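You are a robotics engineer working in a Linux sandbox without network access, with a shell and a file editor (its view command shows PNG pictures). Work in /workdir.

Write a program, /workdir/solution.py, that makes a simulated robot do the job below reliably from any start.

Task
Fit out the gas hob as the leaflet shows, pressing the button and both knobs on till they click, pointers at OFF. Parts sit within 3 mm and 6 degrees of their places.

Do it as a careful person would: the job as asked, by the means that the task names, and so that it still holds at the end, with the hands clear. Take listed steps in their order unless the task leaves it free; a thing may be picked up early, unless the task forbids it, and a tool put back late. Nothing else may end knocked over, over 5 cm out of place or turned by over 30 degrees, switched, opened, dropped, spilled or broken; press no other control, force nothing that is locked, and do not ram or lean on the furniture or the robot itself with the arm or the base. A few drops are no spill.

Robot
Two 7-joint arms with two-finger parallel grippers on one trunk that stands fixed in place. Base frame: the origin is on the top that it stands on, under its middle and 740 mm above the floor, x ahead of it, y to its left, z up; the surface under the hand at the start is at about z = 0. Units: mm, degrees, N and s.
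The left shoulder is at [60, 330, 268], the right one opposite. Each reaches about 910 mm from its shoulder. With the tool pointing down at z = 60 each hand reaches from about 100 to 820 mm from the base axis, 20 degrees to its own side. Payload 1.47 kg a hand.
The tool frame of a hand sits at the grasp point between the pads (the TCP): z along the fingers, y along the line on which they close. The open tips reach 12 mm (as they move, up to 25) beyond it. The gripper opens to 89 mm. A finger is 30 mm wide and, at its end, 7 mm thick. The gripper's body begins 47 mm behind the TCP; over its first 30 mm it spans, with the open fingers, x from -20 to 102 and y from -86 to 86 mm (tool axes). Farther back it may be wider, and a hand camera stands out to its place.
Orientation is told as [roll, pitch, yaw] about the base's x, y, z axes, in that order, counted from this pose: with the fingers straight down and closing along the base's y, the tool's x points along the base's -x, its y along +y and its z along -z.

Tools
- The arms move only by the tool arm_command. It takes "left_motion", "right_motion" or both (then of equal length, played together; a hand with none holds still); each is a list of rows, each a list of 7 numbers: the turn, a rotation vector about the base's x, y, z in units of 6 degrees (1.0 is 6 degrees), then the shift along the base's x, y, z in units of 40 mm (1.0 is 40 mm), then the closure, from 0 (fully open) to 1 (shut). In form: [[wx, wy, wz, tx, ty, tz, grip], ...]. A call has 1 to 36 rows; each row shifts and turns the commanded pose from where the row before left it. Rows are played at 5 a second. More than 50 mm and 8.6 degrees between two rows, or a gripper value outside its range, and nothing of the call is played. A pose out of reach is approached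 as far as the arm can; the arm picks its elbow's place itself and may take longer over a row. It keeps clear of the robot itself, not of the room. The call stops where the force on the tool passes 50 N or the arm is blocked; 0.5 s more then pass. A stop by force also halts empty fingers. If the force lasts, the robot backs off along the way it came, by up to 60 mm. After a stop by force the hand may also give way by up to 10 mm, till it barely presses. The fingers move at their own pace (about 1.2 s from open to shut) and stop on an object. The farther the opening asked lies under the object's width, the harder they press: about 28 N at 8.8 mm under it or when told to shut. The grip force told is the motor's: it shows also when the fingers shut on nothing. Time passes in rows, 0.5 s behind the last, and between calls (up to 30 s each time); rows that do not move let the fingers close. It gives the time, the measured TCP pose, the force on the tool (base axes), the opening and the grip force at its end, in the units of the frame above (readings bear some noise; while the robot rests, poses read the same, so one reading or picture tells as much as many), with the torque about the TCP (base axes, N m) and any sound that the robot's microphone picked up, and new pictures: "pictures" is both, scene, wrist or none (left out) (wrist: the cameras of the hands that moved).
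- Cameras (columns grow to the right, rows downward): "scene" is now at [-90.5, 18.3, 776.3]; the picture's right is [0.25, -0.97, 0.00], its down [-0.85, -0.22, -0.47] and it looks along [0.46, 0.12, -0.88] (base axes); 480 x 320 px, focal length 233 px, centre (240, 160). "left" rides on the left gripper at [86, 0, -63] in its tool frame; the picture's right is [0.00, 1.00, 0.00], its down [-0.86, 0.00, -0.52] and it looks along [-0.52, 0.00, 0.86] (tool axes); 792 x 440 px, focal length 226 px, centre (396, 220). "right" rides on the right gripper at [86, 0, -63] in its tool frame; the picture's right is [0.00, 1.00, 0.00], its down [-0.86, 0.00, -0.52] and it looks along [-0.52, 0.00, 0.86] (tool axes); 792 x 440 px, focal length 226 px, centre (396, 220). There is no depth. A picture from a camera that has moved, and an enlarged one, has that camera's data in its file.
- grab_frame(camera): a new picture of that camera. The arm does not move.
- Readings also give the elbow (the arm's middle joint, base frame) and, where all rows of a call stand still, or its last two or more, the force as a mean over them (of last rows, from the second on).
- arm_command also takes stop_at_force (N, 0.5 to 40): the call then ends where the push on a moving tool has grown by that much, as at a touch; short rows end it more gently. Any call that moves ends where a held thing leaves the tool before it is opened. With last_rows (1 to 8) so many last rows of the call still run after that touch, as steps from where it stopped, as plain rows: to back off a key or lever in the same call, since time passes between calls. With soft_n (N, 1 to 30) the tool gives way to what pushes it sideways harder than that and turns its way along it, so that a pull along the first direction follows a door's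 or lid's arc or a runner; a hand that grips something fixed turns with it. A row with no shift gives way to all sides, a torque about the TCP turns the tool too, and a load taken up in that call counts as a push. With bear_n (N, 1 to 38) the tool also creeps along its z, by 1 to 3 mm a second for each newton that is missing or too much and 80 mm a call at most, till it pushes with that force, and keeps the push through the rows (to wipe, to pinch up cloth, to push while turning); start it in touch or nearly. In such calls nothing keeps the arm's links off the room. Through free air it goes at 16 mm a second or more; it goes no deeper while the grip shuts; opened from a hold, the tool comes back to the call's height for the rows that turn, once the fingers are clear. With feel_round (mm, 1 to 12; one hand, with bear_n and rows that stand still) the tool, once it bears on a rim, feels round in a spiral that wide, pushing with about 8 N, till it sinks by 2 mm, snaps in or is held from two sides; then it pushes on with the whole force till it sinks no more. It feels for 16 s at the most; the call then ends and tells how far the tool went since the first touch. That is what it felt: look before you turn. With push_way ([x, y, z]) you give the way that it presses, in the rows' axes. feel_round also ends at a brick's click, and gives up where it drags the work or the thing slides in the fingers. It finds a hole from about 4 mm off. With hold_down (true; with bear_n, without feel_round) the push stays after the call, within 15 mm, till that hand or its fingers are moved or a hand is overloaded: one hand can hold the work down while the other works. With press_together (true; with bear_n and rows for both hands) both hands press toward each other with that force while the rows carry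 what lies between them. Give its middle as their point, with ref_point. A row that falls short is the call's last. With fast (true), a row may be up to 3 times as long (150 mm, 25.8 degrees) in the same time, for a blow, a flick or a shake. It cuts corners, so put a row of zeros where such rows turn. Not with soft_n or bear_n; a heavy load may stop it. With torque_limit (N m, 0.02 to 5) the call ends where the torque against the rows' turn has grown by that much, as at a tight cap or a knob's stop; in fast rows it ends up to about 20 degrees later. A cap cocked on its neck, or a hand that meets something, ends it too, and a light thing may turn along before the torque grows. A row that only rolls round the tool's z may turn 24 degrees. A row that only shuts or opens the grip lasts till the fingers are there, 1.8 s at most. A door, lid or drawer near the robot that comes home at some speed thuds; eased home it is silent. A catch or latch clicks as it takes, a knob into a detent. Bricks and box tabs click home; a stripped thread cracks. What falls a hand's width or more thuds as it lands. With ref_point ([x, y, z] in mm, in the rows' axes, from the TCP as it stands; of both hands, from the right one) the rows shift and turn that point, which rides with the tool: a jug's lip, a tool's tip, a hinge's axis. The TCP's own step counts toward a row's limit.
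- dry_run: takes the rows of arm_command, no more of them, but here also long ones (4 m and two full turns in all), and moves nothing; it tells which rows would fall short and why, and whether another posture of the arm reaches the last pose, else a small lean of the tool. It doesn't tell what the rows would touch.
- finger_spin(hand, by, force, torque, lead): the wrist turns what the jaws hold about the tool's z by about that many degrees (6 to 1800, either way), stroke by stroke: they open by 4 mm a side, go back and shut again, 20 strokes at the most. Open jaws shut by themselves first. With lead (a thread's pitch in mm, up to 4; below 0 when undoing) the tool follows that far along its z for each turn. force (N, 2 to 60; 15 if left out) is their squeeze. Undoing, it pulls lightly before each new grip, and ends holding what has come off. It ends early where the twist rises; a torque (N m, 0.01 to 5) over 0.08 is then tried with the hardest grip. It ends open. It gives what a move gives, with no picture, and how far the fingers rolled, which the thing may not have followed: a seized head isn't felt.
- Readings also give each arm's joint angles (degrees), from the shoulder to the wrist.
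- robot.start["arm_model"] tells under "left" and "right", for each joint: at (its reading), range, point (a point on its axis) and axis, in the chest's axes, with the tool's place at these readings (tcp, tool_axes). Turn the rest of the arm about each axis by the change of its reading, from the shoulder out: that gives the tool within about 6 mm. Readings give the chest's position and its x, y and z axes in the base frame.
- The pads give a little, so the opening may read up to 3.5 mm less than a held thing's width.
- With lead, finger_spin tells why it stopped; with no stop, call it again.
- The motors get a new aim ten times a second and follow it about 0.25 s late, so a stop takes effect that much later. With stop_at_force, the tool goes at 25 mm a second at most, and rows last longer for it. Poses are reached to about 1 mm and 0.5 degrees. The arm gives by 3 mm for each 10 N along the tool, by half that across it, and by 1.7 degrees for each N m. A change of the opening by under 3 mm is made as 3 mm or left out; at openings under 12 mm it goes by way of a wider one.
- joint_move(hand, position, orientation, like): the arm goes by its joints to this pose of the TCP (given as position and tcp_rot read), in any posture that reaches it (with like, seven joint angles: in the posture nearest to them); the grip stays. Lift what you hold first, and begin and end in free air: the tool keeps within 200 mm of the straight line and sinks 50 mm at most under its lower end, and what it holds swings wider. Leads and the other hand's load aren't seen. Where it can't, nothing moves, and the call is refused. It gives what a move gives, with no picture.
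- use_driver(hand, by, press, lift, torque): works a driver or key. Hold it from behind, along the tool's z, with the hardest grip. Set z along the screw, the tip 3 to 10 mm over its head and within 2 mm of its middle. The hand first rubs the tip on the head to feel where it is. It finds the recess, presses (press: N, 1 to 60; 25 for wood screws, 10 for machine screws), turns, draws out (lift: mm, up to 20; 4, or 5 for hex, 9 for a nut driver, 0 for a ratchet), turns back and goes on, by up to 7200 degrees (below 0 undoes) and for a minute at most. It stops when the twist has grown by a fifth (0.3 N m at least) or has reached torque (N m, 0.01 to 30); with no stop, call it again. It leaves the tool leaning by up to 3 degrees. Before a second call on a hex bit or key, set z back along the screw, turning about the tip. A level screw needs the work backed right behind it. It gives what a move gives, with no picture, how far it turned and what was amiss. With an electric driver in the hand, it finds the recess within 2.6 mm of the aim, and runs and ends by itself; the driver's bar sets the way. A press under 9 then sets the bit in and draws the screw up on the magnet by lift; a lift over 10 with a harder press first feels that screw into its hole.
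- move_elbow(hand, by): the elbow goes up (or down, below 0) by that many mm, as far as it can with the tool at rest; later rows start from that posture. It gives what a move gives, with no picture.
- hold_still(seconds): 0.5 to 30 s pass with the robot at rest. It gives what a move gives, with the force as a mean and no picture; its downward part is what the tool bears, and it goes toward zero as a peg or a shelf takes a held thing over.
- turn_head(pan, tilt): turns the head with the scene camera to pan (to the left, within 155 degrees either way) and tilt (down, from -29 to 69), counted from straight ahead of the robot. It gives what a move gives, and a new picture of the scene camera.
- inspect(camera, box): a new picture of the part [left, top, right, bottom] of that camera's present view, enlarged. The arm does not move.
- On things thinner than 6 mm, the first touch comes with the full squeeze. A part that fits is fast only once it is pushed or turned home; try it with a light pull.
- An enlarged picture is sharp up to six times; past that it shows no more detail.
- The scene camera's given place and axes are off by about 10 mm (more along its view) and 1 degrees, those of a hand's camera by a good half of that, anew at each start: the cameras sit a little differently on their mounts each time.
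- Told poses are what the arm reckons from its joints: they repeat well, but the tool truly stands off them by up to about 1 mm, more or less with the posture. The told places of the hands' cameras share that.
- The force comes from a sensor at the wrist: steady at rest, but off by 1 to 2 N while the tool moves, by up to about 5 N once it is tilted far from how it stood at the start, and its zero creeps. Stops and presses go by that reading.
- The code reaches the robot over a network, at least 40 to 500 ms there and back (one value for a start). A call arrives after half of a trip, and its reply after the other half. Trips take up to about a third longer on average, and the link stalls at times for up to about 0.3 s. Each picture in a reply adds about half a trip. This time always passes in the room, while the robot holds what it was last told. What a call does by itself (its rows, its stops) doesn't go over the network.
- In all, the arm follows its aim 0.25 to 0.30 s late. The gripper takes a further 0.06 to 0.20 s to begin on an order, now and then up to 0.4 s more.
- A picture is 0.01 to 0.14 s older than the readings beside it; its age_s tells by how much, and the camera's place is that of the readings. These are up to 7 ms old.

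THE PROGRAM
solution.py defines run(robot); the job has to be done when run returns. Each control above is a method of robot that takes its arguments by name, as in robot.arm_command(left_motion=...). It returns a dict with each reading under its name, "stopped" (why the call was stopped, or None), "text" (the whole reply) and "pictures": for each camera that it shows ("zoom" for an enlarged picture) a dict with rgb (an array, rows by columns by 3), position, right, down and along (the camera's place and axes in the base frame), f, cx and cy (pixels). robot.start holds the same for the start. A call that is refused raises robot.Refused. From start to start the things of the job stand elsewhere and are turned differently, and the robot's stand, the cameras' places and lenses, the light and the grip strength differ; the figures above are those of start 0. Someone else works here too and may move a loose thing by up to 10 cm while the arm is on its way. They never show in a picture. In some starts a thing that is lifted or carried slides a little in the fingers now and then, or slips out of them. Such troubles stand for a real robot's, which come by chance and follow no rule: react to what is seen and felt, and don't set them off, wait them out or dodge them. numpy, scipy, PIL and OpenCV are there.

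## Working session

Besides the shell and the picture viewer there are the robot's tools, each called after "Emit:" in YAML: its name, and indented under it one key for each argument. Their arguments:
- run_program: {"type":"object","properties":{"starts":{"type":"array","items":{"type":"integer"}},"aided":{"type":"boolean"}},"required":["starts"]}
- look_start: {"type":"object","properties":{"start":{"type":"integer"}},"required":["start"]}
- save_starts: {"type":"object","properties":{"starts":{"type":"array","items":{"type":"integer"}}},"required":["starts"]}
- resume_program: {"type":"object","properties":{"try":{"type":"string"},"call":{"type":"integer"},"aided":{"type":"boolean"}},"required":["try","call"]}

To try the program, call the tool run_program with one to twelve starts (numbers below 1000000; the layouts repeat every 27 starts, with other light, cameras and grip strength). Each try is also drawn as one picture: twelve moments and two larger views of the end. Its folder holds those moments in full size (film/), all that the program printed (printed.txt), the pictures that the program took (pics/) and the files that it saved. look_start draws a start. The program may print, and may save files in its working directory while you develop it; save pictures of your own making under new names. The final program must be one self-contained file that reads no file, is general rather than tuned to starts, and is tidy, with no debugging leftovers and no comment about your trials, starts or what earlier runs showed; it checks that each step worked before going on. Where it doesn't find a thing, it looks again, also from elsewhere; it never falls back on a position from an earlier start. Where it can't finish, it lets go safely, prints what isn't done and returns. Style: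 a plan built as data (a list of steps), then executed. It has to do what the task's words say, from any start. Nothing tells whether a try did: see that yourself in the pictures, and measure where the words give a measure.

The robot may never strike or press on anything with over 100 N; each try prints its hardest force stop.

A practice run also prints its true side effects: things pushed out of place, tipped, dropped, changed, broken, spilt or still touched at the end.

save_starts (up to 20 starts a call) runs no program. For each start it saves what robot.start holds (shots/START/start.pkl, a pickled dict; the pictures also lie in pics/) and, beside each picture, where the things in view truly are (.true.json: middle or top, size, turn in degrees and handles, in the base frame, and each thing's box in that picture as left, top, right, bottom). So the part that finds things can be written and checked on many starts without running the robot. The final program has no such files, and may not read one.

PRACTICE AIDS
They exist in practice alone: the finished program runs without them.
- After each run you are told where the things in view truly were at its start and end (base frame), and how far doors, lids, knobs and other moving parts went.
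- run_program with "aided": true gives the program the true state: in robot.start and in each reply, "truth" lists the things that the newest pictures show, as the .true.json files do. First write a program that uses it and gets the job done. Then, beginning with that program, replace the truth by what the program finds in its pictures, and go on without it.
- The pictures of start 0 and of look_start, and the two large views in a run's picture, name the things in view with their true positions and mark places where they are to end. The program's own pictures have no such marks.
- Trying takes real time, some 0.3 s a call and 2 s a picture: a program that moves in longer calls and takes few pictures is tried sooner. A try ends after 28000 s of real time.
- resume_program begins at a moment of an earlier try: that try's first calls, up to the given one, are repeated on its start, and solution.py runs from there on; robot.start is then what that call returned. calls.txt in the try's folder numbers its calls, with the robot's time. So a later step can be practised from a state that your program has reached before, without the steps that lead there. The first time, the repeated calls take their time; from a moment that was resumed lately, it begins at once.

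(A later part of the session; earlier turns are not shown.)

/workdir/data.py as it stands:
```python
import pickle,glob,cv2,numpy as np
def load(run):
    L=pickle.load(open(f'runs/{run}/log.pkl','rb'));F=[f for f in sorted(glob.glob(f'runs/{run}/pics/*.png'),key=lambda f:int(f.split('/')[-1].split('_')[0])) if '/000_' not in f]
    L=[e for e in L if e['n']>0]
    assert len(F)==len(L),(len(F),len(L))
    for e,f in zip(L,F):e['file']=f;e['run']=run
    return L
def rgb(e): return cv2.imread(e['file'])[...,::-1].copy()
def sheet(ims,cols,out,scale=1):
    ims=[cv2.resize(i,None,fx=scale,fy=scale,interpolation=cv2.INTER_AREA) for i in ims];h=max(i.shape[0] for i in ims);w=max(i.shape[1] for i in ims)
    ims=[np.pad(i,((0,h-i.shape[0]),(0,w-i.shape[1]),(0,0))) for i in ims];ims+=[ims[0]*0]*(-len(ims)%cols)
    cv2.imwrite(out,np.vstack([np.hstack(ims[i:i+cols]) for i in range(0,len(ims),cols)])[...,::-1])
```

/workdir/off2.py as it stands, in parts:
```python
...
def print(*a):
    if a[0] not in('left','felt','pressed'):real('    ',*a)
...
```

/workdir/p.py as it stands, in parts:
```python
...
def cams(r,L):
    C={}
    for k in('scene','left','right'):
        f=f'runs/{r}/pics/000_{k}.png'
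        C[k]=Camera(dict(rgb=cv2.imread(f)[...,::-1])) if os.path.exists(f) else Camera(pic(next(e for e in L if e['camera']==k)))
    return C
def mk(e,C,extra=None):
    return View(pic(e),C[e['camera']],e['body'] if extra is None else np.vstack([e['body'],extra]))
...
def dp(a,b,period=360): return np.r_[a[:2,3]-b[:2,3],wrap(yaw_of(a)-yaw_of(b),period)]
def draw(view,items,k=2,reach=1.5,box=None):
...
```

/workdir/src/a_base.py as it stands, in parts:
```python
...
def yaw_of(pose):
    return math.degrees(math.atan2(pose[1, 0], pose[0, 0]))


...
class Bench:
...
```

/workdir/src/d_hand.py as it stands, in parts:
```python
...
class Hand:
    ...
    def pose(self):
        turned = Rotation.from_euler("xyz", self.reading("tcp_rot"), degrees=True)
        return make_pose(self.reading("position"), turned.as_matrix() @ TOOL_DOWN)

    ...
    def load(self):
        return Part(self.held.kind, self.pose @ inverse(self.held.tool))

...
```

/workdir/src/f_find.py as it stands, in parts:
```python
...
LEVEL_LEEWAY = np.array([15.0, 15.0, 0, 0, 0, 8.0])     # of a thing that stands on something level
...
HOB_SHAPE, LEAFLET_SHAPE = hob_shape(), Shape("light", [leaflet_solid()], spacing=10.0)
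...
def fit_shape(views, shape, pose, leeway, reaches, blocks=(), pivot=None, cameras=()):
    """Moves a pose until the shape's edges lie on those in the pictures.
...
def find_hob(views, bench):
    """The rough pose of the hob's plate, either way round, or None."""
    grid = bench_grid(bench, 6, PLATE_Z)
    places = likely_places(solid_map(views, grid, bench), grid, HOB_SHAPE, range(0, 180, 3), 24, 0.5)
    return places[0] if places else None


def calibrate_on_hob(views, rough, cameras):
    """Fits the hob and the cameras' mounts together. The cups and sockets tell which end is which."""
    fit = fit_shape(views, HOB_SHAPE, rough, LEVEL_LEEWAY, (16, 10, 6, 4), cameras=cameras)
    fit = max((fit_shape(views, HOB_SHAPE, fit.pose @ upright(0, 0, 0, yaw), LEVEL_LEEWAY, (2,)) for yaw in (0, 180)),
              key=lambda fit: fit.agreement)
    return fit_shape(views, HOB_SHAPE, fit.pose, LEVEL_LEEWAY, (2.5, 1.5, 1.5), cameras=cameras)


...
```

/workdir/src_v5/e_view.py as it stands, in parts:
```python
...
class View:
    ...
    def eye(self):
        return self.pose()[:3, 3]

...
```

Emit:
run_program:
  starts: [18,6,14,24]
  aided: true

```text
start 18: the program ran to its end; ended at 647 s after 345 calls; force stops 0; side effects: none; picture: runs/044_start18/film.png
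truly, at the start (base frame, mm): gas hob middle [330.0, 271.0, 33.0], turned -94.0 degrees; large burner crown middle [506.0, 355.0, 10.0], turned 96.0 degrees; large burner cap middle [109.0, 648.0, 8.0], turned 10.0 degrees; pan support middle [410.0, 643.0, 24.0], turned 84.0 degrees; small burner crown middle [117.0, 194.0, 10.0], turned 20.0 degrees; small burner cap middle [204.0, -84.0, 8.0], turned 47.0 degrees; pan support middle [506.0, -97.0, 24.0], turned 11.0 degrees; hob knob middle [176.0, 456.0, 12.0], turned -157.0 degrees; hob knob middle [160.0, 1.0, 12.0], turned -129.0 degrees; spark button middle [368.0, -157.0, 9.0], turned -122.0 degrees; gas hob leaflet middle [678.0, 285.0, 133.0], turned -95.0 degrees
truly, at the end (base frame, mm): gas hob middle [330.0, 271.0, 33.0], turned -94.0 degrees; large burner crown middle [506.0, 355.0, 10.0], turned 96.0 degrees; large burner cap middle [109.0, 648.0, 8.0], turned 10.0 degrees; pan support middle [410.0, 643.0, 24.0], turned 84.0 degrees; small burner crown middle [117.0, 194.0, 10.0], turned 20.0 degrees; small burner cap middle [204.0, -84.0, 8.0], turned 47.0 degrees; pan support middle [506.0, -97.0, 24.0], turned 11.0 degrees; hob knob middle [388.0, 83.0, 56.0], turned -94.0 degrees; hob knob middle [314.0, 89.0, 56.0], turned -95.0 degrees; spark button middle [242.0, 94.0, 53.0], turned 157.0 degrees

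start 6: the program ran to its end; ended at 611 s after 333 calls; force stops 0; side effects: none; picture: runs/044_start6/film.png
truly, at the start (base frame, mm): gas hob middle [523.0, 310.0, 33.0], turned -141.0 degrees; large burner crown middle [335.0, 415.0, 10.0], turned -88.0 degrees; large burner cap middle [722.0, 611.0, 8.0], turned 86.0 degrees; pan support middle [934.0, 402.0, 24.0], turned 137.0 degrees; small burner crown middle [124.0, 127.0, 10.0], turned 108.0 degrees; small burner cap middle [249.0, 324.0, 8.0], turned -118.0 degrees; pan support middle [250.0, -69.0, 24.0], turned -60.0 degrees; hob knob middle [733.0, 274.0, 12.0], turned 137.0 degrees; hob knob middle [266.0, 191.0, 12.0], turned 77.0 degrees; spark button middle [149.0, 356.0, 9.0], turned -70.0 degrees; gas hob leaflet middle [747.0, 76.0, 133.0], turned -139.0 degrees
truly, at the end (base frame, mm): gas hob middle [523.0, 310.0, 33.0], turned -141.0 degrees; large burner crown middle [335.0, 415.0, 10.0], turned -88.0 degrees; large burner cap middle [722.0, 611.0, 8.0], turned 86.0 degrees; pan support middle [934.0, 402.0, 24.0], turned 137.0 degrees; small burner crown middle [124.0, 127.0, 10.0], turned 108.0 degrees; small burner cap middle [249.0, 324.0, 8.0], turned -118.0 degrees; pan support middle [250.0, -69.0, 24.0], turned -60.0 degrees; hob knob middle [380.0, 195.0, 56.0], turned -141.0 degrees; hob knob middle [427.0, 138.0, 56.0], turned -141.0 degrees; spark button middle [335.0, 251.0, 53.0], turned -100.0 degrees; gas hob leaflet middle [747.0, 75.0, 133.0], turned -139.0 degrees

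start 14: the program ran to its end; ended at 757 s after 374 calls; force stops 0; side effects: none; picture: runs/044_start14/film.png
truly, at the start (base frame, mm): gas hob middle [294.0, 253.0, 33.0], turned -85.0 degrees; large burner crown middle [98.0, 540.0, 10.0], turned -78.0 degrees; large burner cap middle [133.0, 664.0, 8.0], turned 104.0 degrees; pan support middle [308.0, 588.0, 24.0], turned -85.0 degrees; small burner crown middle [93.0, -195.0, 10.0], turned 97.0 degrees; small burner cap middle [80.0, 103.0, 8.0], turned -80.0 degrees; pan support middle [418.0, -136.0, 24.0], turned 42.0 degrees; hob knob middle [335.0, 732.0, 12.0], turned 36.0 degrees; hob knob middle [98.0, -41.0, 12.0], turned -55.0 degrees; spark button middle [264.0, -53.0, 9.0], turned -71.0 degrees; gas hob leaflet middle [546.0, 257.0, 133.0], turned -84.0 degrees
truly, at the end (base frame, mm): gas hob middle [294.0, 253.0, 33.0], turned -85.0 degrees; pan support middle [308.0, 588.0, 24.0], turned -85.0 degrees; small burner crown middle [93.0, -195.0, 10.0], turned 97.0 degrees; small burner cap middle [80.0, 103.0, 8.0], turned -80.0 degrees; pan support middle [418.0, -136.0, 24.0], turned 42.0 degrees; hob knob middle [383.0, 77.0, 56.0], turned -84.0 degrees; hob knob middle [309.0, 70.0, 56.0], turned -85.0 degrees; spark button middle [237.0, 64.0, 53.0], turned 19.0 degrees; gas hob leaflet middle [546.0, 257.0, 133.0], turned -84.0 degrees

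start 24: the program ran to its end; ended at 776 s after 365 calls; force stops 0; side effects: none; picture: runs/044_start24/film.png
truly, at the start (base frame, mm): gas hob middle [467.0, 236.0, 33.0], turned -129.0 degrees; large burner crown middle [711.0, 487.0, 10.0], turned -158.0 degrees; large burner cap middle [555.0, 621.0, 8.0], turned 127.0 degrees; pan support middle [865.0, 395.0, 24.0], turned -114.0 degrees; small burner crown middle [249.0, 370.0, 10.0], turned -34.0 degrees; small burner cap middle [240.0, 274.0, 8.0], turned -124.0 degrees; pan support middle [313.0, -139.0, 24.0], turned 171.0 degrees; hob knob middle [638.0, 641.0, 12.0], turned 110.0 degrees; hob knob middle [130.0, 173.0, 12.0], turned -143.0 degrees; spark button middle [255.0, 32.0, 9.0], turned -116.0 degrees; gas hob leaflet middle [676.0, 45.0, 133.0], turned -136.0 degrees
truly, at the end (base frame, mm): gas hob middle [466.0, 236.0, 33.0], turned -130.0 degrees; large burner crown middle [711.0, 487.0, 10.0], turned -158.0 degrees; large burner cap middle [555.0, 621.0, 8.0], turned 127.0 degrees; pan support middle [865.0, 395.0, 24.0], turned -114.0 degrees; small burner crown middle [249.0, 370.0, 10.0], turned -34.0 degrees; small burner cap middle [240.0, 274.0, 8.0], turned -124.0 degrees; pan support middle [313.0, -139.0, 24.0], turned 171.0 degrees; hob knob middle [405.0, 49.0, 57.0], turned -126.0 degrees; hob knob middle [147.0, 134.0, 18.0], turned 150.0 degrees; spark button middle [255.0, 32.0, 9.0], turned -116.0 degrees
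```

```bash
cd /workdir && for d in runs/044_*; do echo "#### $d"; grep -v -e 'on seat True' -e 'home True' -e SLID $d/out.txt | cut -c1-170 | head -70; done
```

```text
#### runs/044_start14
hob [294.  252.3] -84.8 leaflet [546.4 256.1] parts 9 [-1.7  2.3 -1.3 -0.1  1.   0.7] [-3.4 -0.6  3.4  0.1 -0.1 -0.5]
   scout [339. 768.] pic 23 3 -> [317. 722.  12.] t0 0.90 ((317.0, 723.0, 12.0), 0) 2s
   close [317. 722.] pic 26 3 -> [317. 722.  12.] t0 0.90 ((317.0, 723.0, 12.0), 0) 0s
SETBACK not on its side
== rear knob, pointer at OFF call 86 t 176.8 pic 27
   move left 0 [317. 722.  12.]  
   109 219.2 arm_command left [381.3, 77.0, 77.7] [-0.1, 0.6, 155.9] w 35.9 the left went: [-1.4, 0.1, 0.2] sank
   117 234.9 arm_command left [382.2, 76.9, 92.9] [-0.2, 0.1, 155.8] w 0.0 heard: snap stopped in row 20 (left hand): touch; 
   scout [170. -81.] pic 42 3 -> [ 182. -124.   12.] t180 0.87 -> [  6. -38.  18.] t90 0.42 ((182.0, -124.0, 12.0), 180) 6s
   close [ 182. -124.] pic 45 3 -> [ 182. -124.   12.] t180 0.88 ((182.0, -124.0, 12.0), 180) 0s
SETBACK not on its side
== front knob, pointer at OFF call 150 t 296.3 pic 46
   move left 57 [ 182. -124.   12.] (array([ 177., -127.]), 90)  TILT 180
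   159 318.2 arm_command left [194.2, -133.6, 85.8] [0.1, 56.8, -37.4] w 0.0 stopped in row 6 (left hand): the held thing left the tool; the commanded pose is now the mea
front knob, pointer at OFF: the knob slipped out of the fingers
   scout [ 182. -124.] pic 48 3 -> [ 182. -125.   12.] t180 0.91 ((182.0, -124.0, 12.0), 180) 5s
   close [ 182. -125.] pic 51 3 -> [ 182. -125.   12.] t180 0.87 ((182.0, -124.0, 12.0), 180) 0s
   move left 57 [ 182. -125.   12.] (array([ 177., -127.]), 90)  TILT 180
   scout [ 171. -116.] pic 54 3 -> [154. -77.  12.] t180 0.91 -> [  1. -39.  18.] t90 0.57 ((154.0, -77.0, 12.0), 180) 6s
   close [154. -77.] pic 57 3 -> [154. -77.  12.] t180 0.88 ((154.0, -77.0, 12.0), 180) 0s
   move left 57 [154. -77.  12.] (array([176., -92.]), 90)  TILT 180
   scout [170. -81.] pic 60 3 -> [190. -76.  18.] t90 0.83 ((190.0, -76.0, 18.0), 90) 6s
   close [190. -76.] pic 63 3 -> [190. -76.  18.] t90 0.83 ((190.0, -76.0, 18.0), 90) 0s
   move left 57 [190. -76.  18.] (array([170., -81.]), 0)  TILT 90
   scout [170. -81.] pic 66 3 -> [169. -81.  12.] t0 0.89 ((169.0, -82.0, 12.0), 0) 6s
   close [169. -81.] pic 69 3 -> [169. -81.  12.] t0 0.89 ((169.0, -82.0, 12.0), 0) 0s
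   move left 0 [169. -81.  12.]  
   285 579.8 arm_command left [309.8, 69.3, 93.1] [0.2, -0.1, -24.6] w 0.0 heard: snap stopped in row 19 (left hand): touch; 
   scout [240. -78.] pic 85 3 -> [235. -80.  11.] t90 0.92 ((235.0, -80.0, 11.0), 90) 5s
   close [235. -80.] pic 88 3 -> [236. -80.  11.] t90 0.88 ((235.0, -80.0, 11.0), 90) 0s
== upset spark button None call 318
== spark button call 318 t 643.8 pic 89
   move left -33 [236. -80.  11.] (array([240., -78.]), 0)  TILT 90
   scout [240. -78.] pic 91 3 -> [238. -76.   9.] t0 0.78 ((238.0, -76.0, 9.0), 0) 5s
   close [238. -76.] pic 94 3 -> [238. -76.   9.] t0 0.89 ((238.0, -76.0, 9.0), 0) 0s
   move left 0 [238. -76.   9.]  
   365 744.6 arm_command left [237.1, 64.2, 75.6] [0.1, 0.6, 125.5] w 21.6 the left went: [-0.2, 0.8, -5.6] sank
   371 754.5 arm_command left [237.5, 63.2, 87.0] [0.0, 0.5, 125.5] w 0.0 heard: snap stopped in row 15 (left hand): touch; 
Not done: small crown on its cup; large crown on its cup; small cap on its crown; large cap on its crown; pan support over the small burner; pan support over the large bu
real s 1077 cpu 105
#### runs/044_start18
hob [330.3 270.8] -94.4 leaflet [680.9 284.7] parts 9 [12.5 -3.2  9.3 -0.  -0.5  0.1] [-2.4  7.8 -5.1  0.6  0.  -0. ]
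   scout [308. -48.] pic 23 3 -> [323. -86.  12.] t180 0.96 ((323.0, -87.0, 12.0), 180) 7s
   close [323. -86.] pic 26 3 -> [323. -87.  12.] t180 0.87 ((323.0, -87.0, 12.0), 180) 0s
SETBACK not on its side
== rear knob, pointer at OFF call 83 t 159.9 pic 27
   move left 0 [176. 457.  12.]  
   112 199.0 arm_command left [388.3, 83.3, 92.8] [0.0, 0.0, 69.4] w 0.0 heard: snap stopped in row 17 (left hand): touch; 
   scout [305. -83.] pic 38 3 -> [288. -41.  12.] t180 0.92 5s
   close [288. -41.] pic 41 3 -> [288. -41.  12.] t180 0.82 0s
SETBACK not on its side
== front knob, pointer at OFF call 144 t 257.4 pic 42
   move left 57 [288. -41.  12.] (array([308., -60.]), 90)  TILT 180
   scout [308. -48.] pic 44 3 -> [316. -47.  17.] t89 0.74 ((388.0, 83.0, 56.0), 0) ((316.0, -47.0, 18.0), 90) 7s
   close [316. -47.] pic 47 3 -> [316. -47.  18.] t90 0.86 ((316.0, -47.0, 18.0), 90) 0s
   move right 48 [316. -47.  18.] (array([308., -48.]), 0)  TILT 90
   scout [308. -48.] pic 50 3 -> [308. -48.  12.] t0 0.93 ((308.0, -48.0, 12.0), 0) ((388.0, 83.0, 56.0), 0) 7s
   close [308. -48.] pic 53 3 -> [308. -48.  12.] t0 0.92 ((308.0, -48.0, 12.0), 0) 0s
   move right 0 [308. -48.  12.]  
   227 432.9 arm_command right [313.5, 88.7, 77.5] [-0.1, 0.2, 145.8] w 36.0 the right went: [-0.8, -0.8, -9.0] sank
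   235 448.1 arm_command right [315.2, 89.7, 92.2] [0.0, 0.2, 145.7] w 0.0 heard: snap stopped in row 23 (right hand): touch; 
   scout [ 335. -156.] pic 69 3 -> [ 333. -157.   11.] t90 0.89 ((333.0, -157.0, 11.0), 90) 3s
   close [ 333. -157.] pic 72 3 -> [ 334. -157.   11.] t90 0.90 ((333.0, -157.0, 11.0), 90) 0s
== upset spark button None call 278
== spark button call 278 t 520.9 pic 73
   move right 57 [ 334. -157.   11.] (array([ 335., -156.]), 0)  TILT 90
   scout [ 335. -156.] pic 75 3 -> [ 335. -157.    9.] t0 0.75 ((335.0, -157.0, 9.0), 0) 3s
   close [ 335. -157.] pic 78 3 -> [ 334. -157.    9.] t0 0.82 ((335.0, -157.0, 9.0), 0) 0s
   move right 0 [ 334. -157.    9.]  
   336 636.2 arm_command right [242.6, 93.8, 76.4] [0.0, 0.3, -109.3] w 22.1 the right went: [-0.1, -1.1, -6.1] sank
   342 645.3 arm_command right [242.0, 93.9, 86.1] [0.0, 0.3, -109.3] w 0.0 heard: snap stopped in row 17 (right hand): touch; 
Not done: small crown on its cup; large crown on its cup; small cap on its crown; large cap on its crown; pan support over the small burner; pan support over the large bu
real s 913 cpu 92
#### runs/044_start24
hob [468.3 234.3] -130.0 leaflet [677.1  40.2] parts 9 [ 0.8 -0.4 -1.9 -0.2  0.3 -0.5] [ -7.    8.7 -18.1   0.3   0.2  -0.2]
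   scout [146. 133.] pic 23 3 -> [148. 133.  18.] t90 0.68 -> [ 2. 40. 18.] t90 0.49 ((147.0, 134.0, 18.0), 90) 6s
   close [148. 133.] pic 26 3 -> [149. 133.  18.] t90 0.64 ((147.0, 134.0, 18.0), 90) 0s
== upset knob None call 104
== rear knob, pointer at OFF call 104 t 215.8 pic 27
   move left 0 [646. 640.  12.]  
   130 277.9 arm_command left [404.5, 49.9, 75.5] [-1.4, 0.8, 86.8] w 35.5 the left went: [-2.3, 2.0, 0.1]
   on seat False knob 1.2 mm 3.0 deg 0.74 1.00 pic 35
rear knob, pointer at OFF: the knob is not on its seat
   scout [408.  47.] pic 38 3 -> [406.  47.  58.] t6 0.58 ((405.0, 49.0, 57.0), 0) 10s
   close [406.  47.] pic 41 3 -> [406.  47.  58.] t4 0.55 ((405.0, 49.0, 57.0), 0) 0s
   scout [365. -15.] pic 44 3 -> [406.  47.  59.] t6 0.71 ((405.0, 49.0, 57.0), 0) 8s
   close [406.  47.] pic 47 3 -> [408.  47.  54.] t0 0.55 ((405.0, 49.0, 57.0), 0) 0s
   scout [510. 130.] pic 50 3 -> [402.  49.  54.] t0 0.52 ((405.0, 49.0, 57.0), 0) 10s
   close [402.  49.] pic 53 3 -> [408.  47.  54.] t0 0.51 ((405.0, 49.0, 57.0), 0) 0s
   scout [220. 130.] pic 56 3 ((405.0, 49.0, 57.0), 0) ((147.0, 134.0, 18.0), 90) 7s
   scout [365. 274.] pic 59 3 ((405.0, 49.0, 57.0), 0) 10s
   scout [ 510. -160.] pic 62 3 5s
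   scout [655. -15.] pic 65 3 3s
   scout [ 220. -160.] pic 68 3 2s
   scout [655. 274.] pic 71 3 -> [559. 137.  57.] t102 0.43 9s
   scout [ 75. -15.] pic 74 3 -> [32. 25. 22.] t93 0.47 ((147.0, 134.0, 18.0), 90) 3s
   close [32. 25.] pic 77 3 0s
   scout [ 365. -305.] pic 80 3 3s
   scout [510. 419.] pic 83 3 8s
   scout [800. 130.] pic 86 3 -> [971. 136.  19.] t92 0.73 -> [938. 193.  12.] t0 0.53 4s
   close [971. 136.] pic 88 2 0s
   close [938. 193.] pic 91 3 0s
   scout [ 75. 274.] pic 94 3 -> [237. 355.  18.] t90 0.48 ((147.0, 134.0, 18.0), 90) 5s
   close [237. 355.] pic 97 3 0s
   scout [220. 419.] pic 100 3 4s
   scout [-70. 130.] pic 103 3 ((147.0, 134.0, 18.0), 90) 3s
HARNESS LIMIT
Not done: small crown on its cup; large crown on its cup; small cap on its crown; large cap on its crown; pan support over the small burner; pan support over the large bu
real s 1033 cpu 153
#### runs/044_start6
hob [522.4 310. ] -140.5 leaflet [748.3  75.1] parts 9 [-1.1 -3.5 -3.4 -0.1  0.2 -0.8] [ -2.9  -1.6 -14.1  -0.1  -0.1  -0.2]
   scout [651. 182.] pic 23 3 -> [612. 161.  12.] t180 0.88 9s
   close [612. 161.] pic 26 3 -> [612. 161.  12.] t180 0.89 0s
SETBACK not on its side
== rear knob, pointer at OFF call 84 t 167.0 pic 27
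   move right 0 [265. 190.  12.]  
   121 228.7 arm_command right [427.3, 139.2, 92.6] [0.2, -0.2, -20.8] w 0.0 heard: snap stopped in row 24 (right hand): touch; 
   on seat False knob 0.1 mm 2.3 deg 0.86 0.82 pic 35
   scout [457. -23.] pic 38 3 -> [482. -39.  12.] t180 0.88 ((427.0, 138.0, 56.0), 0) ((482.0, -39.0, 12.0), 180) 6s
   close [482. -39.] pic 41 3 -> [482. -39.  12.] t180 0.88 ((482.0, -39.0, 12.0), 180) 0s
SETBACK not on its side
== front knob, pointer at OFF call 162 t 301.6 pic 42
   move left 57 [482. -39.  12.] (array([479., -62.]), 90)  TILT 180
   scout [479. -50.] pic 44 3 -> [493. -56.  18.] t90 0.79 ((427.0, 138.0, 56.0), 0) ((493.0, -56.0, 18.0), 90) 5s
   close [493. -56.] pic 47 3 -> [493. -55.  18.] t90 0.91 ((493.0, -56.0, 18.0), 90) 0s
   move left 0 [493. -55.  18.] (array([490., -56.]), 90)  TILT 90
   scout [479. -50.] pic 50 3 -> [481. -51.  17.] t90 0.77 ((480.0, -52.0, 18.0), 90) ((427.0, 138.0, 56.0), 0) 5s
   close [481. -51.] pic 53 3 -> [480. -51.  18.] t89 1.00 ((480.0, -52.0, 18.0), 90) 0s
   move left 56 [480. -51.  18.] (array([479., -50.]), 0)  TILT 89
   scout [479. -50.] pic 56 3 -> [481. -48.  12.] t0 0.91 ((481.0, -49.0, 12.0), 0) ((427.0, 138.0, 56.0), 0) 4s
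   close [481. -48.] pic 59 3 -> [481. -48.  12.] t0 0.92 ((481.0, -49.0, 12.0), 0) 0s
   move left 0 [481. -48.  12.]  
   273 510.6 arm_command left [380.0, 195.6, 78.8] [0.1, 0.5, 162.2] w 36.0 the left went: [-1.2, 0.4, -8.9] sank
   281 525.1 arm_command left [380.4, 195.3, 92.0] [0.1, 0.0, 162.2] w 0.0 heard: snap stopped in row 19 (left hand): touch; 
SETBACK cannot tip it
== spark button call 284 t 528.5 pic 70
   move left -24 [148. 356.   9.] (array([247., 121.]), 0)  SQUEEZE 6
   move left 0 [247. 121.   9.]  
   322 594.4 arm_command left [333.5, 250.9, 76.2] [-0.1, 0.2, 159.3] w 21.6 the left went: [-0.3, 0.1, -5.4] sank
   330 608.7 arm_command left [334.7, 250.6, 86.6] [-0.2, -0.1, 159.3] w 0.0 heard: snap stopped in row 19 (left hand): touch; 
Not done: small crown on its cup; large crown on its cup; small cap on its crown; large cap on its crown; pan support over the small burner; pan support over the large bu
real s 900 cpu 89
```

```bash
cd /workdir && grep -h '^hob ' runs/0*_start24/out.txt; cat > t.py <<'EOF'
from p import *
for r in sys.argv[1:]:
    L=load(r);C=cams(r,L);print({k:c.balance[1] for k,c in C.items()})
    E=[e for e in L if 'survey' in e['by']];print(len(E))
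    b=Bench(*E[0]['top']);V=[mk(e,C) for e in E];n=next(i for i,e in enumerate(E) if 'hob_views' in e['by'])
    b.hob=find_hob(V[:n],b);print(b.hob[:2,3],yaw_of(b.hob))
    f=calibrate_on_hob(V,b.hob,[C['left'],C['right']]);print(f.pose[:2,3],yaw_of(f.pose),f.agreement,C['left'].mount,C['right'].mount)
    for e,v in zip(E,V):
        g=fit_shape([v],HOB_SHAPE,f.pose,LEVEL_LEEWAY*0+1e-3,(1.5,));h=fit_shape([v],HOB_SHAPE,f.pose,np.array([5,5,5,1,1,1]),(8,5,3,1.5))
        print(e['camera'],e['file'][-16:],v.eye.round(),e['picture'].get('age_s'),f'{g.agreement:.2f} {g.in_sight:.2f} free {h.agreement:.2f}',dp(h.pose,f.pose))
    sheet([draw(v,[(HOB_SHAPE,f.pose)],1) for v in V[n:n+8:2]],2,'v/a.png')
EOF
python3 t.py 044_start24
```

```text
hob [468.3 234.3] -129.9 leaflet [676.8  40.6] parts 9 [ 0.8 -0.4 -2.1 -0.2  0.4 -0.5] [ -7.3   8.6 -18.3   0.3   0.2  -0.1]
hob [468.3 234.2] -130.0 leaflet [677.2  40. ] parts 9 [ 0.8 -0.2 -2.1 -0.2  0.3 -0.5] [ -7.2   8.7 -18.4   0.3   0.2  -0.1]
hob [468.3 234.3] -130.0 leaflet [677.1  40.2] parts 9 [ 0.8 -0.4 -1.9 -0.2  0.3 -0.5] [ -7.    8.7 -18.1   0.3   0.2  -0.2]
{'scene': np.float32(1.0050125), 'left': np.float32(1.0), 'right': np.float32(1.0100502)}
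14
[471. 236.] 48.00000000000001
[468.26 234.32] -129.95058466402799 0.820834943950522 [ 0.78 -0.42 -1.93 -0.23  0.34 -0.5 ] [ -7.03   8.71 -18.15   0.33   0.18  -0.15]
left ics/015_left.png [317. 405. 465.] 0.056 0.87 0.98 free 0.88 [ 0.03  0.14 -0.03]
left ics/017_left.png [447. 329. 465.] 0.034 0.89 0.63 free 0.89 [0.32 0.21 0.02]
left ics/020_left.png [316. 256. 465.] 0.055 0.85 0.84 free 0.85 [ 0.14 -0.25 -0.05]
right cs/033_right.png [356.  69. 479.] 0.036 0.90 0.83 free 0.90 [-0.05 -0.44  0.02]
right cs/036_right.png [500. 118. 479.] 0.054 0.77 0.53 free 0.78 [-0.21  0.48  0.08]
right cs/038_right.png [470. -32. 479.] 0.042 0.73 0.72 free 0.76 [ 0.39 -0.9   0.02]
right cs/041_right.png [385.  76. 295.] 0.046 0.83 0.88 free 0.84 [-0.02  0.03  0.02]
right cs/043_right.png [394. 100. 294.] 0.025 0.85 0.25 free 0.89 [-0.17  0.02  0.06]
right cs/046_right.png [418.  91. 294.] 0.054 0.81 0.49 free 0.80 [-0.15  0.   -0.01]
right cs/048_right.png [408.  67. 295.] 0.026 0.84 0.80 free 0.84 [-0.08 -0.12  0.02]
left ics/063_left.png [456. 229. 280.] 0.027 0.85 0.72 free 0.86 [ 0.45  0.36 -0.02]
left ics/065_left.png [479. 222. 281.] 0.028 0.76 0.76 free 0.86 [ 0.18  0.69 -0.05]
left ics/068_left.png [485. 243. 281.] 0.029 0.85 0.56 free 0.86 [ 0.36 -0.24 -0.05]
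left ics/070_left.png [463. 250. 280.] 0.052 0.76 0.72 free 0.92 [0.05 0.03 0.03]
```

View /workdir/v/a.png

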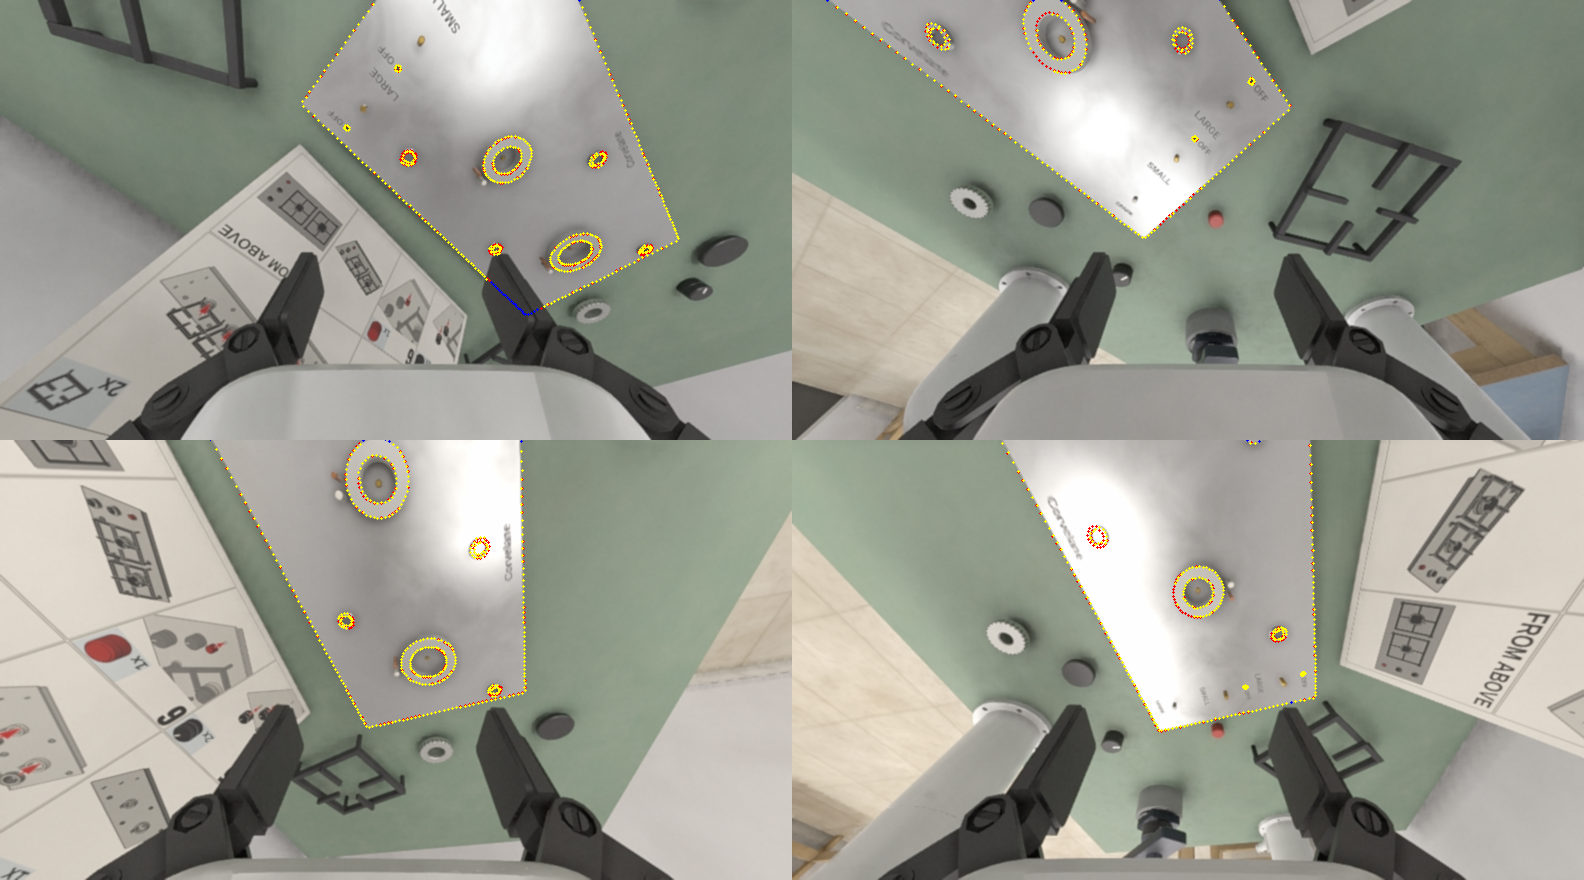

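```bash
cd /workdir && sed -n 5,14p runs/044_start24/out.txt | cut -c1-200; sed -n 124,134p runs/044_start24/calls.txt; cat runs/03[356]_*/out.txt runs/040*/out.txt | grep -A2 ' went: ' | grep -v '^--' | paste - - - | sed 's/  */ /g; s/arm_command//; s/the left went//; s/the right went//' | cut -c1-230 | head -60
```

```text
== upset knob None call 104
== rear knob, pointer at OFF call 104 t 215.8 pic 27
   move left 0 [646. 640.  12.]  
   SLID pic 31 [ 0.8 -0.4 -2. ] tilt 0.6 0.93 0.72
   130 277.9 arm_command left [404.5, 49.9, 75.5] [-1.4, 0.8, 86.8] w 35.5 the left went: [-2.3, 2.0, 0.1]
   home True [-2.1  2.4  0.5]
   on seat False knob 1.2 mm 3.0 deg 0.74 1.00 pic 35
rear knob, pointer at OFF: the knob is not on its seat
   scout [408.  47.] pic 38 3 -> [406.  47.  58.] t6 0.58 ((405.0, 49.0, 57.0), 0) 10s
   close [406.  47.] pic 41 3 -> [406.  47.  58.] t4 0.55 ((405.0, 49.0, 57.0), 0) 0s
124 255.0 s arm_command
125 255.2 s grab_frame
126 255.7 s inspect
127 257.3 s arm_command
128 258.3 s arm_command
129 260.1 s arm_command
130 277.9 s arm_command
131 279.5 s arm_command
132 280.9 s arm_command
133 281.1 s inspect
134 282.3 s arm_command
 82 133.0  right [451.5, -278.7, 80.7] [-0.1, 0.3, 151.2] w 44.8 : [-0.8, 0.7, -7.8] sank	 home True [-1.4 -0.2 -0.2]	 on seat True small burner crown 0.5 mm 0.0 deg 0.80 1.00 pic 24
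 235 315.6  right [458.9, -121.2, 77.5] [-0.3, 0.3, 164.3] w 35.5 : [-1.3, 0.0, -9.4] sank	 home True [-0.8 0.2 0.2]	 on seat True knob 0.3 mm 0.1 deg 0.85 1.00 pic 72
 311 433.4  right [585.3, -194.2, 76.0] [0.0, 1.2, -163.8] w 22.0 : [-1.1, -1.0, 0.2] sank	 home True [-1.1 0.8 0.2]	 on seat True spark button 1.2 mm 0.0 deg 0.80 1.00 pic 90
 312 452.5  left [403.1, 58.0, 77.9] [0.1, 0.0, -158.9] w 35.5 : [-1.1, 0.5, -9.1] sank	 home True [-0.2 -0.1 0.4]	 on seat True knob 0.3 mm 0.2 deg 0.77 1.00 pic 96
 329 481.1  left [218.8, 13.8, 76.0] [0.1, -0.1, 116.5] w 22.0 : [-0.8, 0.3, -6.2] sank	 home True [-0.8 -0. -0.1]	 on seat True spark button 0.6 mm 0.0 deg 0.85 1.00 pic 99
 102 177.3  left [261.9, 229.1, 77.6] [0.2, -0.2, 150.0] w 59.7 : [-1.3, 0.3, -7.7] sank	 home True [-1.9 0.3 0.3]	 on seat True large burner crown 1.4 mm 0.0 deg 0.74 1.00 pic 32
 287 461.3  left [505.0, 433.1, 77.2] [0.3, 0.7, -171.0] w 36.0 : [-3.7, 1.1, -10.7] sank	 home True [-2.2 -0.8 -0.4]	 on seat True knob 0.6 mm 0.2 deg 0.84 1.00 pic 92
 320 530.7  left [555.7, 378.3, 76.6] [-0.1, -9.3, -170.1] w 21.5 : [-1.0, -0.1, -0.8]	 home False [0.5 0.1 2.6]	 SLID pic 101 [-1.2 -0.2 2. ] tilt 3.4 0.67 0.53
 330 544.6  left [556.3, 378.0, 76.7] [-0.4, -12.1, -169.3] w 22.0 : [-0.7, 0.8, -5.8] sank	 home True [ 0.3 -1.1 1.1]	 on seat False spark button 1.9 mm 0.0 deg 0.85 1.00 pic 104
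 373 623.3  left [552.8, 377.7, 76.9] [0.1, 4.1, -170.0] w 21.5 : [-1.1, 0.2, -7.0] sank	 home True [-0.4 -0. 0.7]	 on seat True spark button 0.5 mm 0.0 deg 0.80 1.00 pic 117
 267 404.6  left [220.2, 498.3, 77.4] [0.3, -0.1, -53.4] w 36.0 : [0.3, -1.2, -8.8] sank	 home True [-1.1 -0.2 0.3]	 on seat True knob 0.5 mm 0.5 deg 0.94 1.00 pic 78
 315 479.1  left [279.2, 542.1, 80.3] [-0.3, -0.1, -157.5] w 35.6 : [-1.3, -1.1, -9.3] sank	 home True [-0.9 -0.5 -0. ]	 on seat True knob 0.4 mm 0.4 deg 0.82 1.00 pic 87
 377 606.7  left [328.0, 572.2, 72.9] [0.3, -9.1, -147.2] w 21.6 : [-7.4, -11.7, -12.2] sank	 home True [-12.4 4.3 -3.3]	 on seat False spark button 7.4 mm 0.0 deg 0.33 1.00 pic 100
 413 673.1  left [339.3, 586.2, 77.3] [0.1, -4.3, -145.4] w 22.0 : [-0.8, 0.4, 0.1] sank	 home False [ 0.7 -0.6 2.3]	 SLID pic 112 [0.6 0. 1. ] tilt 5.4 0.93 0.52
 242 355.3  left [348.4, 79.1, 72.5] [0.0, -1.0, -138.0] w 35.6 : [-0.8, -0.6, -9.0] sank	 home True [-1.4 1. 0.3]	 on seat True knob 1.3 mm 0.7 deg 0.77 1.00 pic 72
 279 409.6  left [265.5, 75.2, 66.8] [-0.1, 0.5, 44.3] w 35.6 : [0.0, 1.4, -6.7] sank	 home False [-1.3 0.5 2.5]	front knob, pointer at OFF: the knob cannot be put there with this grip
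 349 527.3  left [200.6, 85.4, 76.4] [-0.6, 0.5, 117.3] w 22.0 : [-0.9, 0.2, 0.2] sank	 home True [-0.8 1.1 0.2]	 on seat True spark button 0.9 mm 0.0 deg 0.89 1.00 pic 103
 84 149.9  left [488.7, 284.7, 85.7] [0.0, -2.6, 127.8] w 44.4 : [-3.0, 1.8, -9.9] sank	 home True [-2.3 0.5 -1.1]	 on seat False small burner crown 1.6 mm 0.0 deg 0.76 1.00 pic 24
 224 410.5  left [490.8, 285.5, 92.0] [0.4, -0.3, 145.8] w 45.1 : [-0.2, 2.6, -4.8] sank	 home True [-1.7 -2.4 -0.7]	 on seat False small burner cap 1.6 mm 0.0 deg 0.96 1.00 pic 55
 359 595.6  left [428.0, 138.6, 74.2] [0.4, -0.9, 174.0] w 35.5 : [-1.6, -1.1, -10.3] sank	 home True [-0.7 0.7 0.4]	 on seat False knob 1.6 mm 0.1 deg 0.82 1.00 pic 96
 435 713.2  left [333.1, 251.4, 75.9] [-0.2, 0.4, 159.1] w 22.1 : [-0.8, 0.4, -5.6] sank	 home True [-0.7 -0.3 0.2]	 on seat True spark button 0.8 mm 0.0 deg 0.73 1.00 pic 118
 108 201.2  left [553.5, 337.9, 78.9] [-0.3, 0.4, 159.8] w 58.0 : [-0.4, -2.2, 0.2]	 home False [1.2 1.3 2.7]	 SLID pic 34 [-0.1 0.5 0. ] tilt 0.1 0.59 0.80
 118 228.4  left [555.7, 339.6, 78.4] [0.3, -0.5, 155.9] w 58.0 : [2.0, -0.2, -0.1]	 home False [ 2.4 -1.2 2.2]	 SLID pic 37 [-1. 0.3 -0. ] tilt 0.2 0.69 0.83
 128 256.8  left [553.9, 340.2, 78.8] [0.1, 0.0, 158.6] w 58.0 : [0.0, 0.1, 0.0]	 home False [-0.2 -1. 2.6]	large crown on its cup: the large burner crown does not go onto its seat
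 299 516.0  right [406.1, 48.0, 78.0] [0.0, 0.3, -130.1] w 36.0 : [-0.5, -0.9, -8.6] sank	 home True [-1.1 0.4 0.3]	 on seat True knob 0.8 mm 0.4 deg 0.82 1.00 pic 85
 339 587.0  left [348.8, 95.3, 81.7] [-0.1, -0.1, 126.8] w 35.5 : [-1.1, 0.8, -8.8] sank	 home True [-0.6 -0. 0.8]	 on seat True knob 0.2 mm 0.2 deg 0.77 1.00 pic 94
 370 632.9  left [293.5, 140.4, 76.0] [-0.3, 0.2, 139.7] w 22.0 : [-0.9, 0.3, -5.9] sank	 home True [-1. 0.4 0.4]	 on seat True spark button 0.5 mm 0.0 deg 0.78 1.00 pic 103
 74 151.8  left [350.6, 85.8, 79.8] [0.6, 1.1, -176.4] w 45.5 : [-1.5, 1.1, -0.9]	 home True [-1.9 -1.1 -1.1]	 on seat True small burner crown 1.0 mm 0.0 deg 0.75 1.00 pic 24
 263 443.1  right [452.8, -37.6, 77.4] [0.1, 0.0, -136.9] w 36.0 : [-0.4, -1.6, -9.5] sank	 home True [-1.2 0.4 1.3]	 on seat False knob 1.5 mm 0.3 deg 0.82 1.00 pic 76
 304 513.1  left [382.5, -52.8, 78.5] [0.1, 0.2, 133.6] w 36.0 : [-0.6, 0.9, -9.2] sank	 home True [-0.4 -0.6 0.6]	 on seat True knob 0.5 mm 0.5 deg 0.82 1.00 pic 85
 231 349.1  left [326.0, 217.9, 77.2] [0.1, 0.9, 172.3] w 36.0 : [-1.3, 0.3, -9.3] sank	 home True [-1.4 0.2 -0.2]	 on seat True knob 0.5 mm 0.4 deg 0.84 1.00 pic 72
 264 400.3  left [268.5, 263.3, 77.4] [-1.0, -0.2, 156.1] w 35.5 : [-0.8, -0.5, 0.3] sank	 home True [-0.5 0.8 1. ]	 on seat True knob 1.1 mm 0.1 deg 0.89 1.00 pic 81
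 78 137.6  left [489.9, 283.6, 80.6] [0.0, 0.0, 141.3] w 45.9 : [-1.0, 0.3, -8.1] sank	 home True [-1.2 0.3 -0.3]	 on seat True small burner crown 0.6 mm 0.0 deg 0.79 1.00 pic 24
 103 182.6  left [627.7, 396.7, 82.5] [0.1, 0.5, 145.7] w 57.9 : [1.4, 0.1, -2.3]	 home True [ 2. -1.1 0.1]	 on seat True large burner crown 1.1 mm 0.0 deg 0.79 1.00 pic 32
 282 436.7  left [425.8, 138.4, 75.9] [0.1, -0.1, 173.7] w 35.7 : [-1.4, 0.3, -9.1] sank	 home True [-1.8 0.8 0.4]	 on seat False knob 1.5 mm 0.4 deg 0.82 1.00 pic 85
 311 479.0  left [379.4, 195.6, 77.5] [-0.1, 0.2, 161.4] w 36.0 : [-1.1, -0.3, -8.7] sank	 home True [-0.7 1.2 0.7]	 on seat True knob 0.6 mm 0.4 deg 0.76 1.00 pic 94
 359 555.0  left [333.9, 251.1, 74.3] [-0.2, 0.0, 159.4] w 21.9 : [-1.2, 0.5, -7.3] heard: snap sank	 home True [-1.1 0.2 -1. ]	 on seat True spark button 0.0 mm 0.0 deg 0.79 1.00 pic 107
 78 150.0  left [331.3, 135.9, 80.1] [0.7, 1.5, 159.8] w 44.5 : [-2.1, 1.7, -0.4]	 home True [-2.2 -0.7 -0.3]	 on seat False small burner crown 1.5 mm 0.0 deg 0.72 1.00 pic 24
 327 493.4  left [311.4, -4.7, 77.6] [-0.3, 0.2, 127.0] w 35.8 : [-0.5, 1.0, -9.0] sank	 home True [-1. -0.5 0.2]	 on seat True knob 0.3 mm 0.2 deg 0.85 1.00 pic 97
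 106 228.8  right [299.7, 150.6, 79.6] [0.4, 0.6, 177.1] w 46.1 : [-0.5, 0.7, -1.3] sank	 home True [ 0.1 -1.1 1.5]	 on seat False small burner crown 2.2 mm 0.0 deg 0.81 1.00 pic 30
 138 282.2  left [311.1, 325.4, 77.6] [0.2, -0.1, 177.9] w 57.9 : [-1.2, -0.3, -7.1] sank	 home True [-1.9 0.3 -0.3]	 on seat False large burner crown 1.7 mm 0.0 deg 0.75 1.00 pic 38
 269 489.0  right [363.6, 3.4, 77.9] [0.0, 0.2, -138.8] w 35.8 : [-0.7, -1.8, -10.2] sank	 home True [-1.9 0.2 0.2]	 on seat False knob 1.8 mm 0.5 deg 0.82 1.00 pic 78
 342 617.9  left [218.1, 14.2, 76.0] [0.1, 0.7, 116.2] w 21.8 : [-0.7, 0.9, -5.6] sank	 home True [-0.5 0.1 0.3]	 on seat True spark button 0.3 mm 0.0 deg 0.95 1.00 pic 96
 72 124.3  left [360.5, 426.1, 80.0] [-0.2, 1.3, -170.2] w 46.0 : [-1.9, -1.5, -1.1] sank	 home True [-2.1 0.9 -1. ]	 on seat False small burner crown 1.6 mm 0.0 deg 0.76 1.00 pic 22
 276 378.4  left [279.3, 541.5, 78.1] [-0.2, 0.2, -158.5] w 35.5 : [-1.2, 0.0, -9.3] sank	 home True [-1.2 -0.1 0.2]	 on seat True knob 0.4 mm 0.2 deg 0.85 1.00 pic 83
 394 700.6  left [552.9, 225.5, 77.3] [0.2, 0.0, -167.3] w 36.0 : [-1.0, 0.4, -8.9] sank	 home True [-0.7 -0.4 -0.8]	 on seat True knob 0.2 mm 0.0 deg 0.82 1.00 pic 108
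 437 775.2  right [499.9, 175.9, 77.7] [0.0, 0.0, -39.7] w 35.6 : [-0.7, -0.7, -9.2] sank	 home True [ 0.1 -0.5 0.2]	 on seat True knob 0.6 mm 0.6 deg 0.92 1.00 pic 117
 469 827.3  right [446.6, 127.5, 76.1] [0.1, 0.2, -137.0] w 22.0 : [-0.2, -0.3, -5.6] sank	 home True [-0.3 -0.2 0.3]	 on seat True spark button 0.2 mm 0.0 deg 0.84 1.00 pic 126
 230 323.7  left [379.6, 24.1, 77.6] [-0.1, 0.0, 135.7] w 35.8 : [-0.9, 1.1, -9.1] sank	 home True [-1.5 -0.2 0.2]	 on seat True knob 1.1 mm 0.5 deg 0.92 1.00 pic 74
 297 426.6  left [234.1, 22.8, 76.2] [0.4, -0.2, 119.9] w 22.1 : [-1.0, 1.0, -6.4] sank	 home True [-1. 0. 0.5]	 on seat True spark button 0.6 mm 0.0 deg 0.98 1.00 pic 92
 83 171.8  right [306.4, 98.8, 79.3] [-0.1, 0.4, -166.8] w 44.9 : [-1.1, 0.0, -1.2]	 home True [-1.6 -0.4 -0.6]	 on seat False small burner crown 1.7 mm 0.0 deg 0.83 1.00 pic 24
 296 488.0  right [396.2, -33.1, 77.8] [0.3, 0.3, -127.5] w 36.1 : [-0.4, -2.1, -10.0] sank	 home True [-1.8 1.2 0.3]	 on seat False knob 2.3 mm 0.1 deg 0.77 1.00 pic 90
 466 834.7  right [251.4, -52.9, 76.4] [-0.6, 1.4, -127.7] w 21.6 : [-0.9, -1.3, 0.1] sank	 home True [-2.3 0. 0.1]	 on seat True spark button 1.4 mm 0.0 deg 0.78 1.00 pic 130
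 342 521.5  right [335.2, -79.6, 77.0] [-0.3, 0.7, -129.6] w 35.6 : [-0.4, -1.2, 0.2] sank	 home True [-1.2 0.8 0.1]	 on seat True knob 1.0 mm 1.4 deg 0.85 1.00 pic 96
 385 591.3  left [263.0, -82.1, 76.2] [0.2, 0.2, 108.7] w 21.6 : [-0.4, 0.8, -6.1] sank	 home True [-0.3 0.2 0.2]	 on seat True spark button 0.4 mm 0.0 deg 1.00 1.00 pic 105
 243 377.9  left [347.7, 79.4, 77.9] [-0.1, -0.1, -138.2] w 36.0 : [-0.8, -0.3, -8.8] sank	 home True [-0.8 0.6 1. ]	 on seat True knob 1.1 mm 0.7 deg 0.82 1.00 pic 72
 282 439.7  left [268.6, 77.6, 77.9] [0.0, -0.1, 42.3] w 36.0 : [-0.7, 0.9, -8.9] sank	 home True [-0.6 0.4 0.4]	 on seat True knob 0.6 mm 0.1 deg 0.98 1.00 pic 81
 313 487.6  left [201.5, 87.3, 75.7] [-0.1, 0.4, 117.6] w 22.1 : [-1.5, 1.0, -6.8] sank	 home True [-1.6 0.2 -0.4]	 on seat True spark button 0.5 mm 0.0 deg 1.00 1.00 pic 90
 224 299.8  right [523.3, -140.5, 77.3] [0.1, 0.0, -142.6] w 35.6 : [-0.7, -0.1, -8.8] sank	 home True [-0.2 -0.3 0.3]	 on seat True knob 0.1 mm 0.3 deg 0.82 1.00 pic 70
 285 386.1  right [638.3, -229.2, 76.5] [0.0, 0.9, -173.0] w 22.0 : [-0.7, 0.3, -5.6] sank	 home True [-1.1 -0. 0.1]	 on seat True spark button 0.1 mm 0.0 deg 1.00 1.00 pic 88
```

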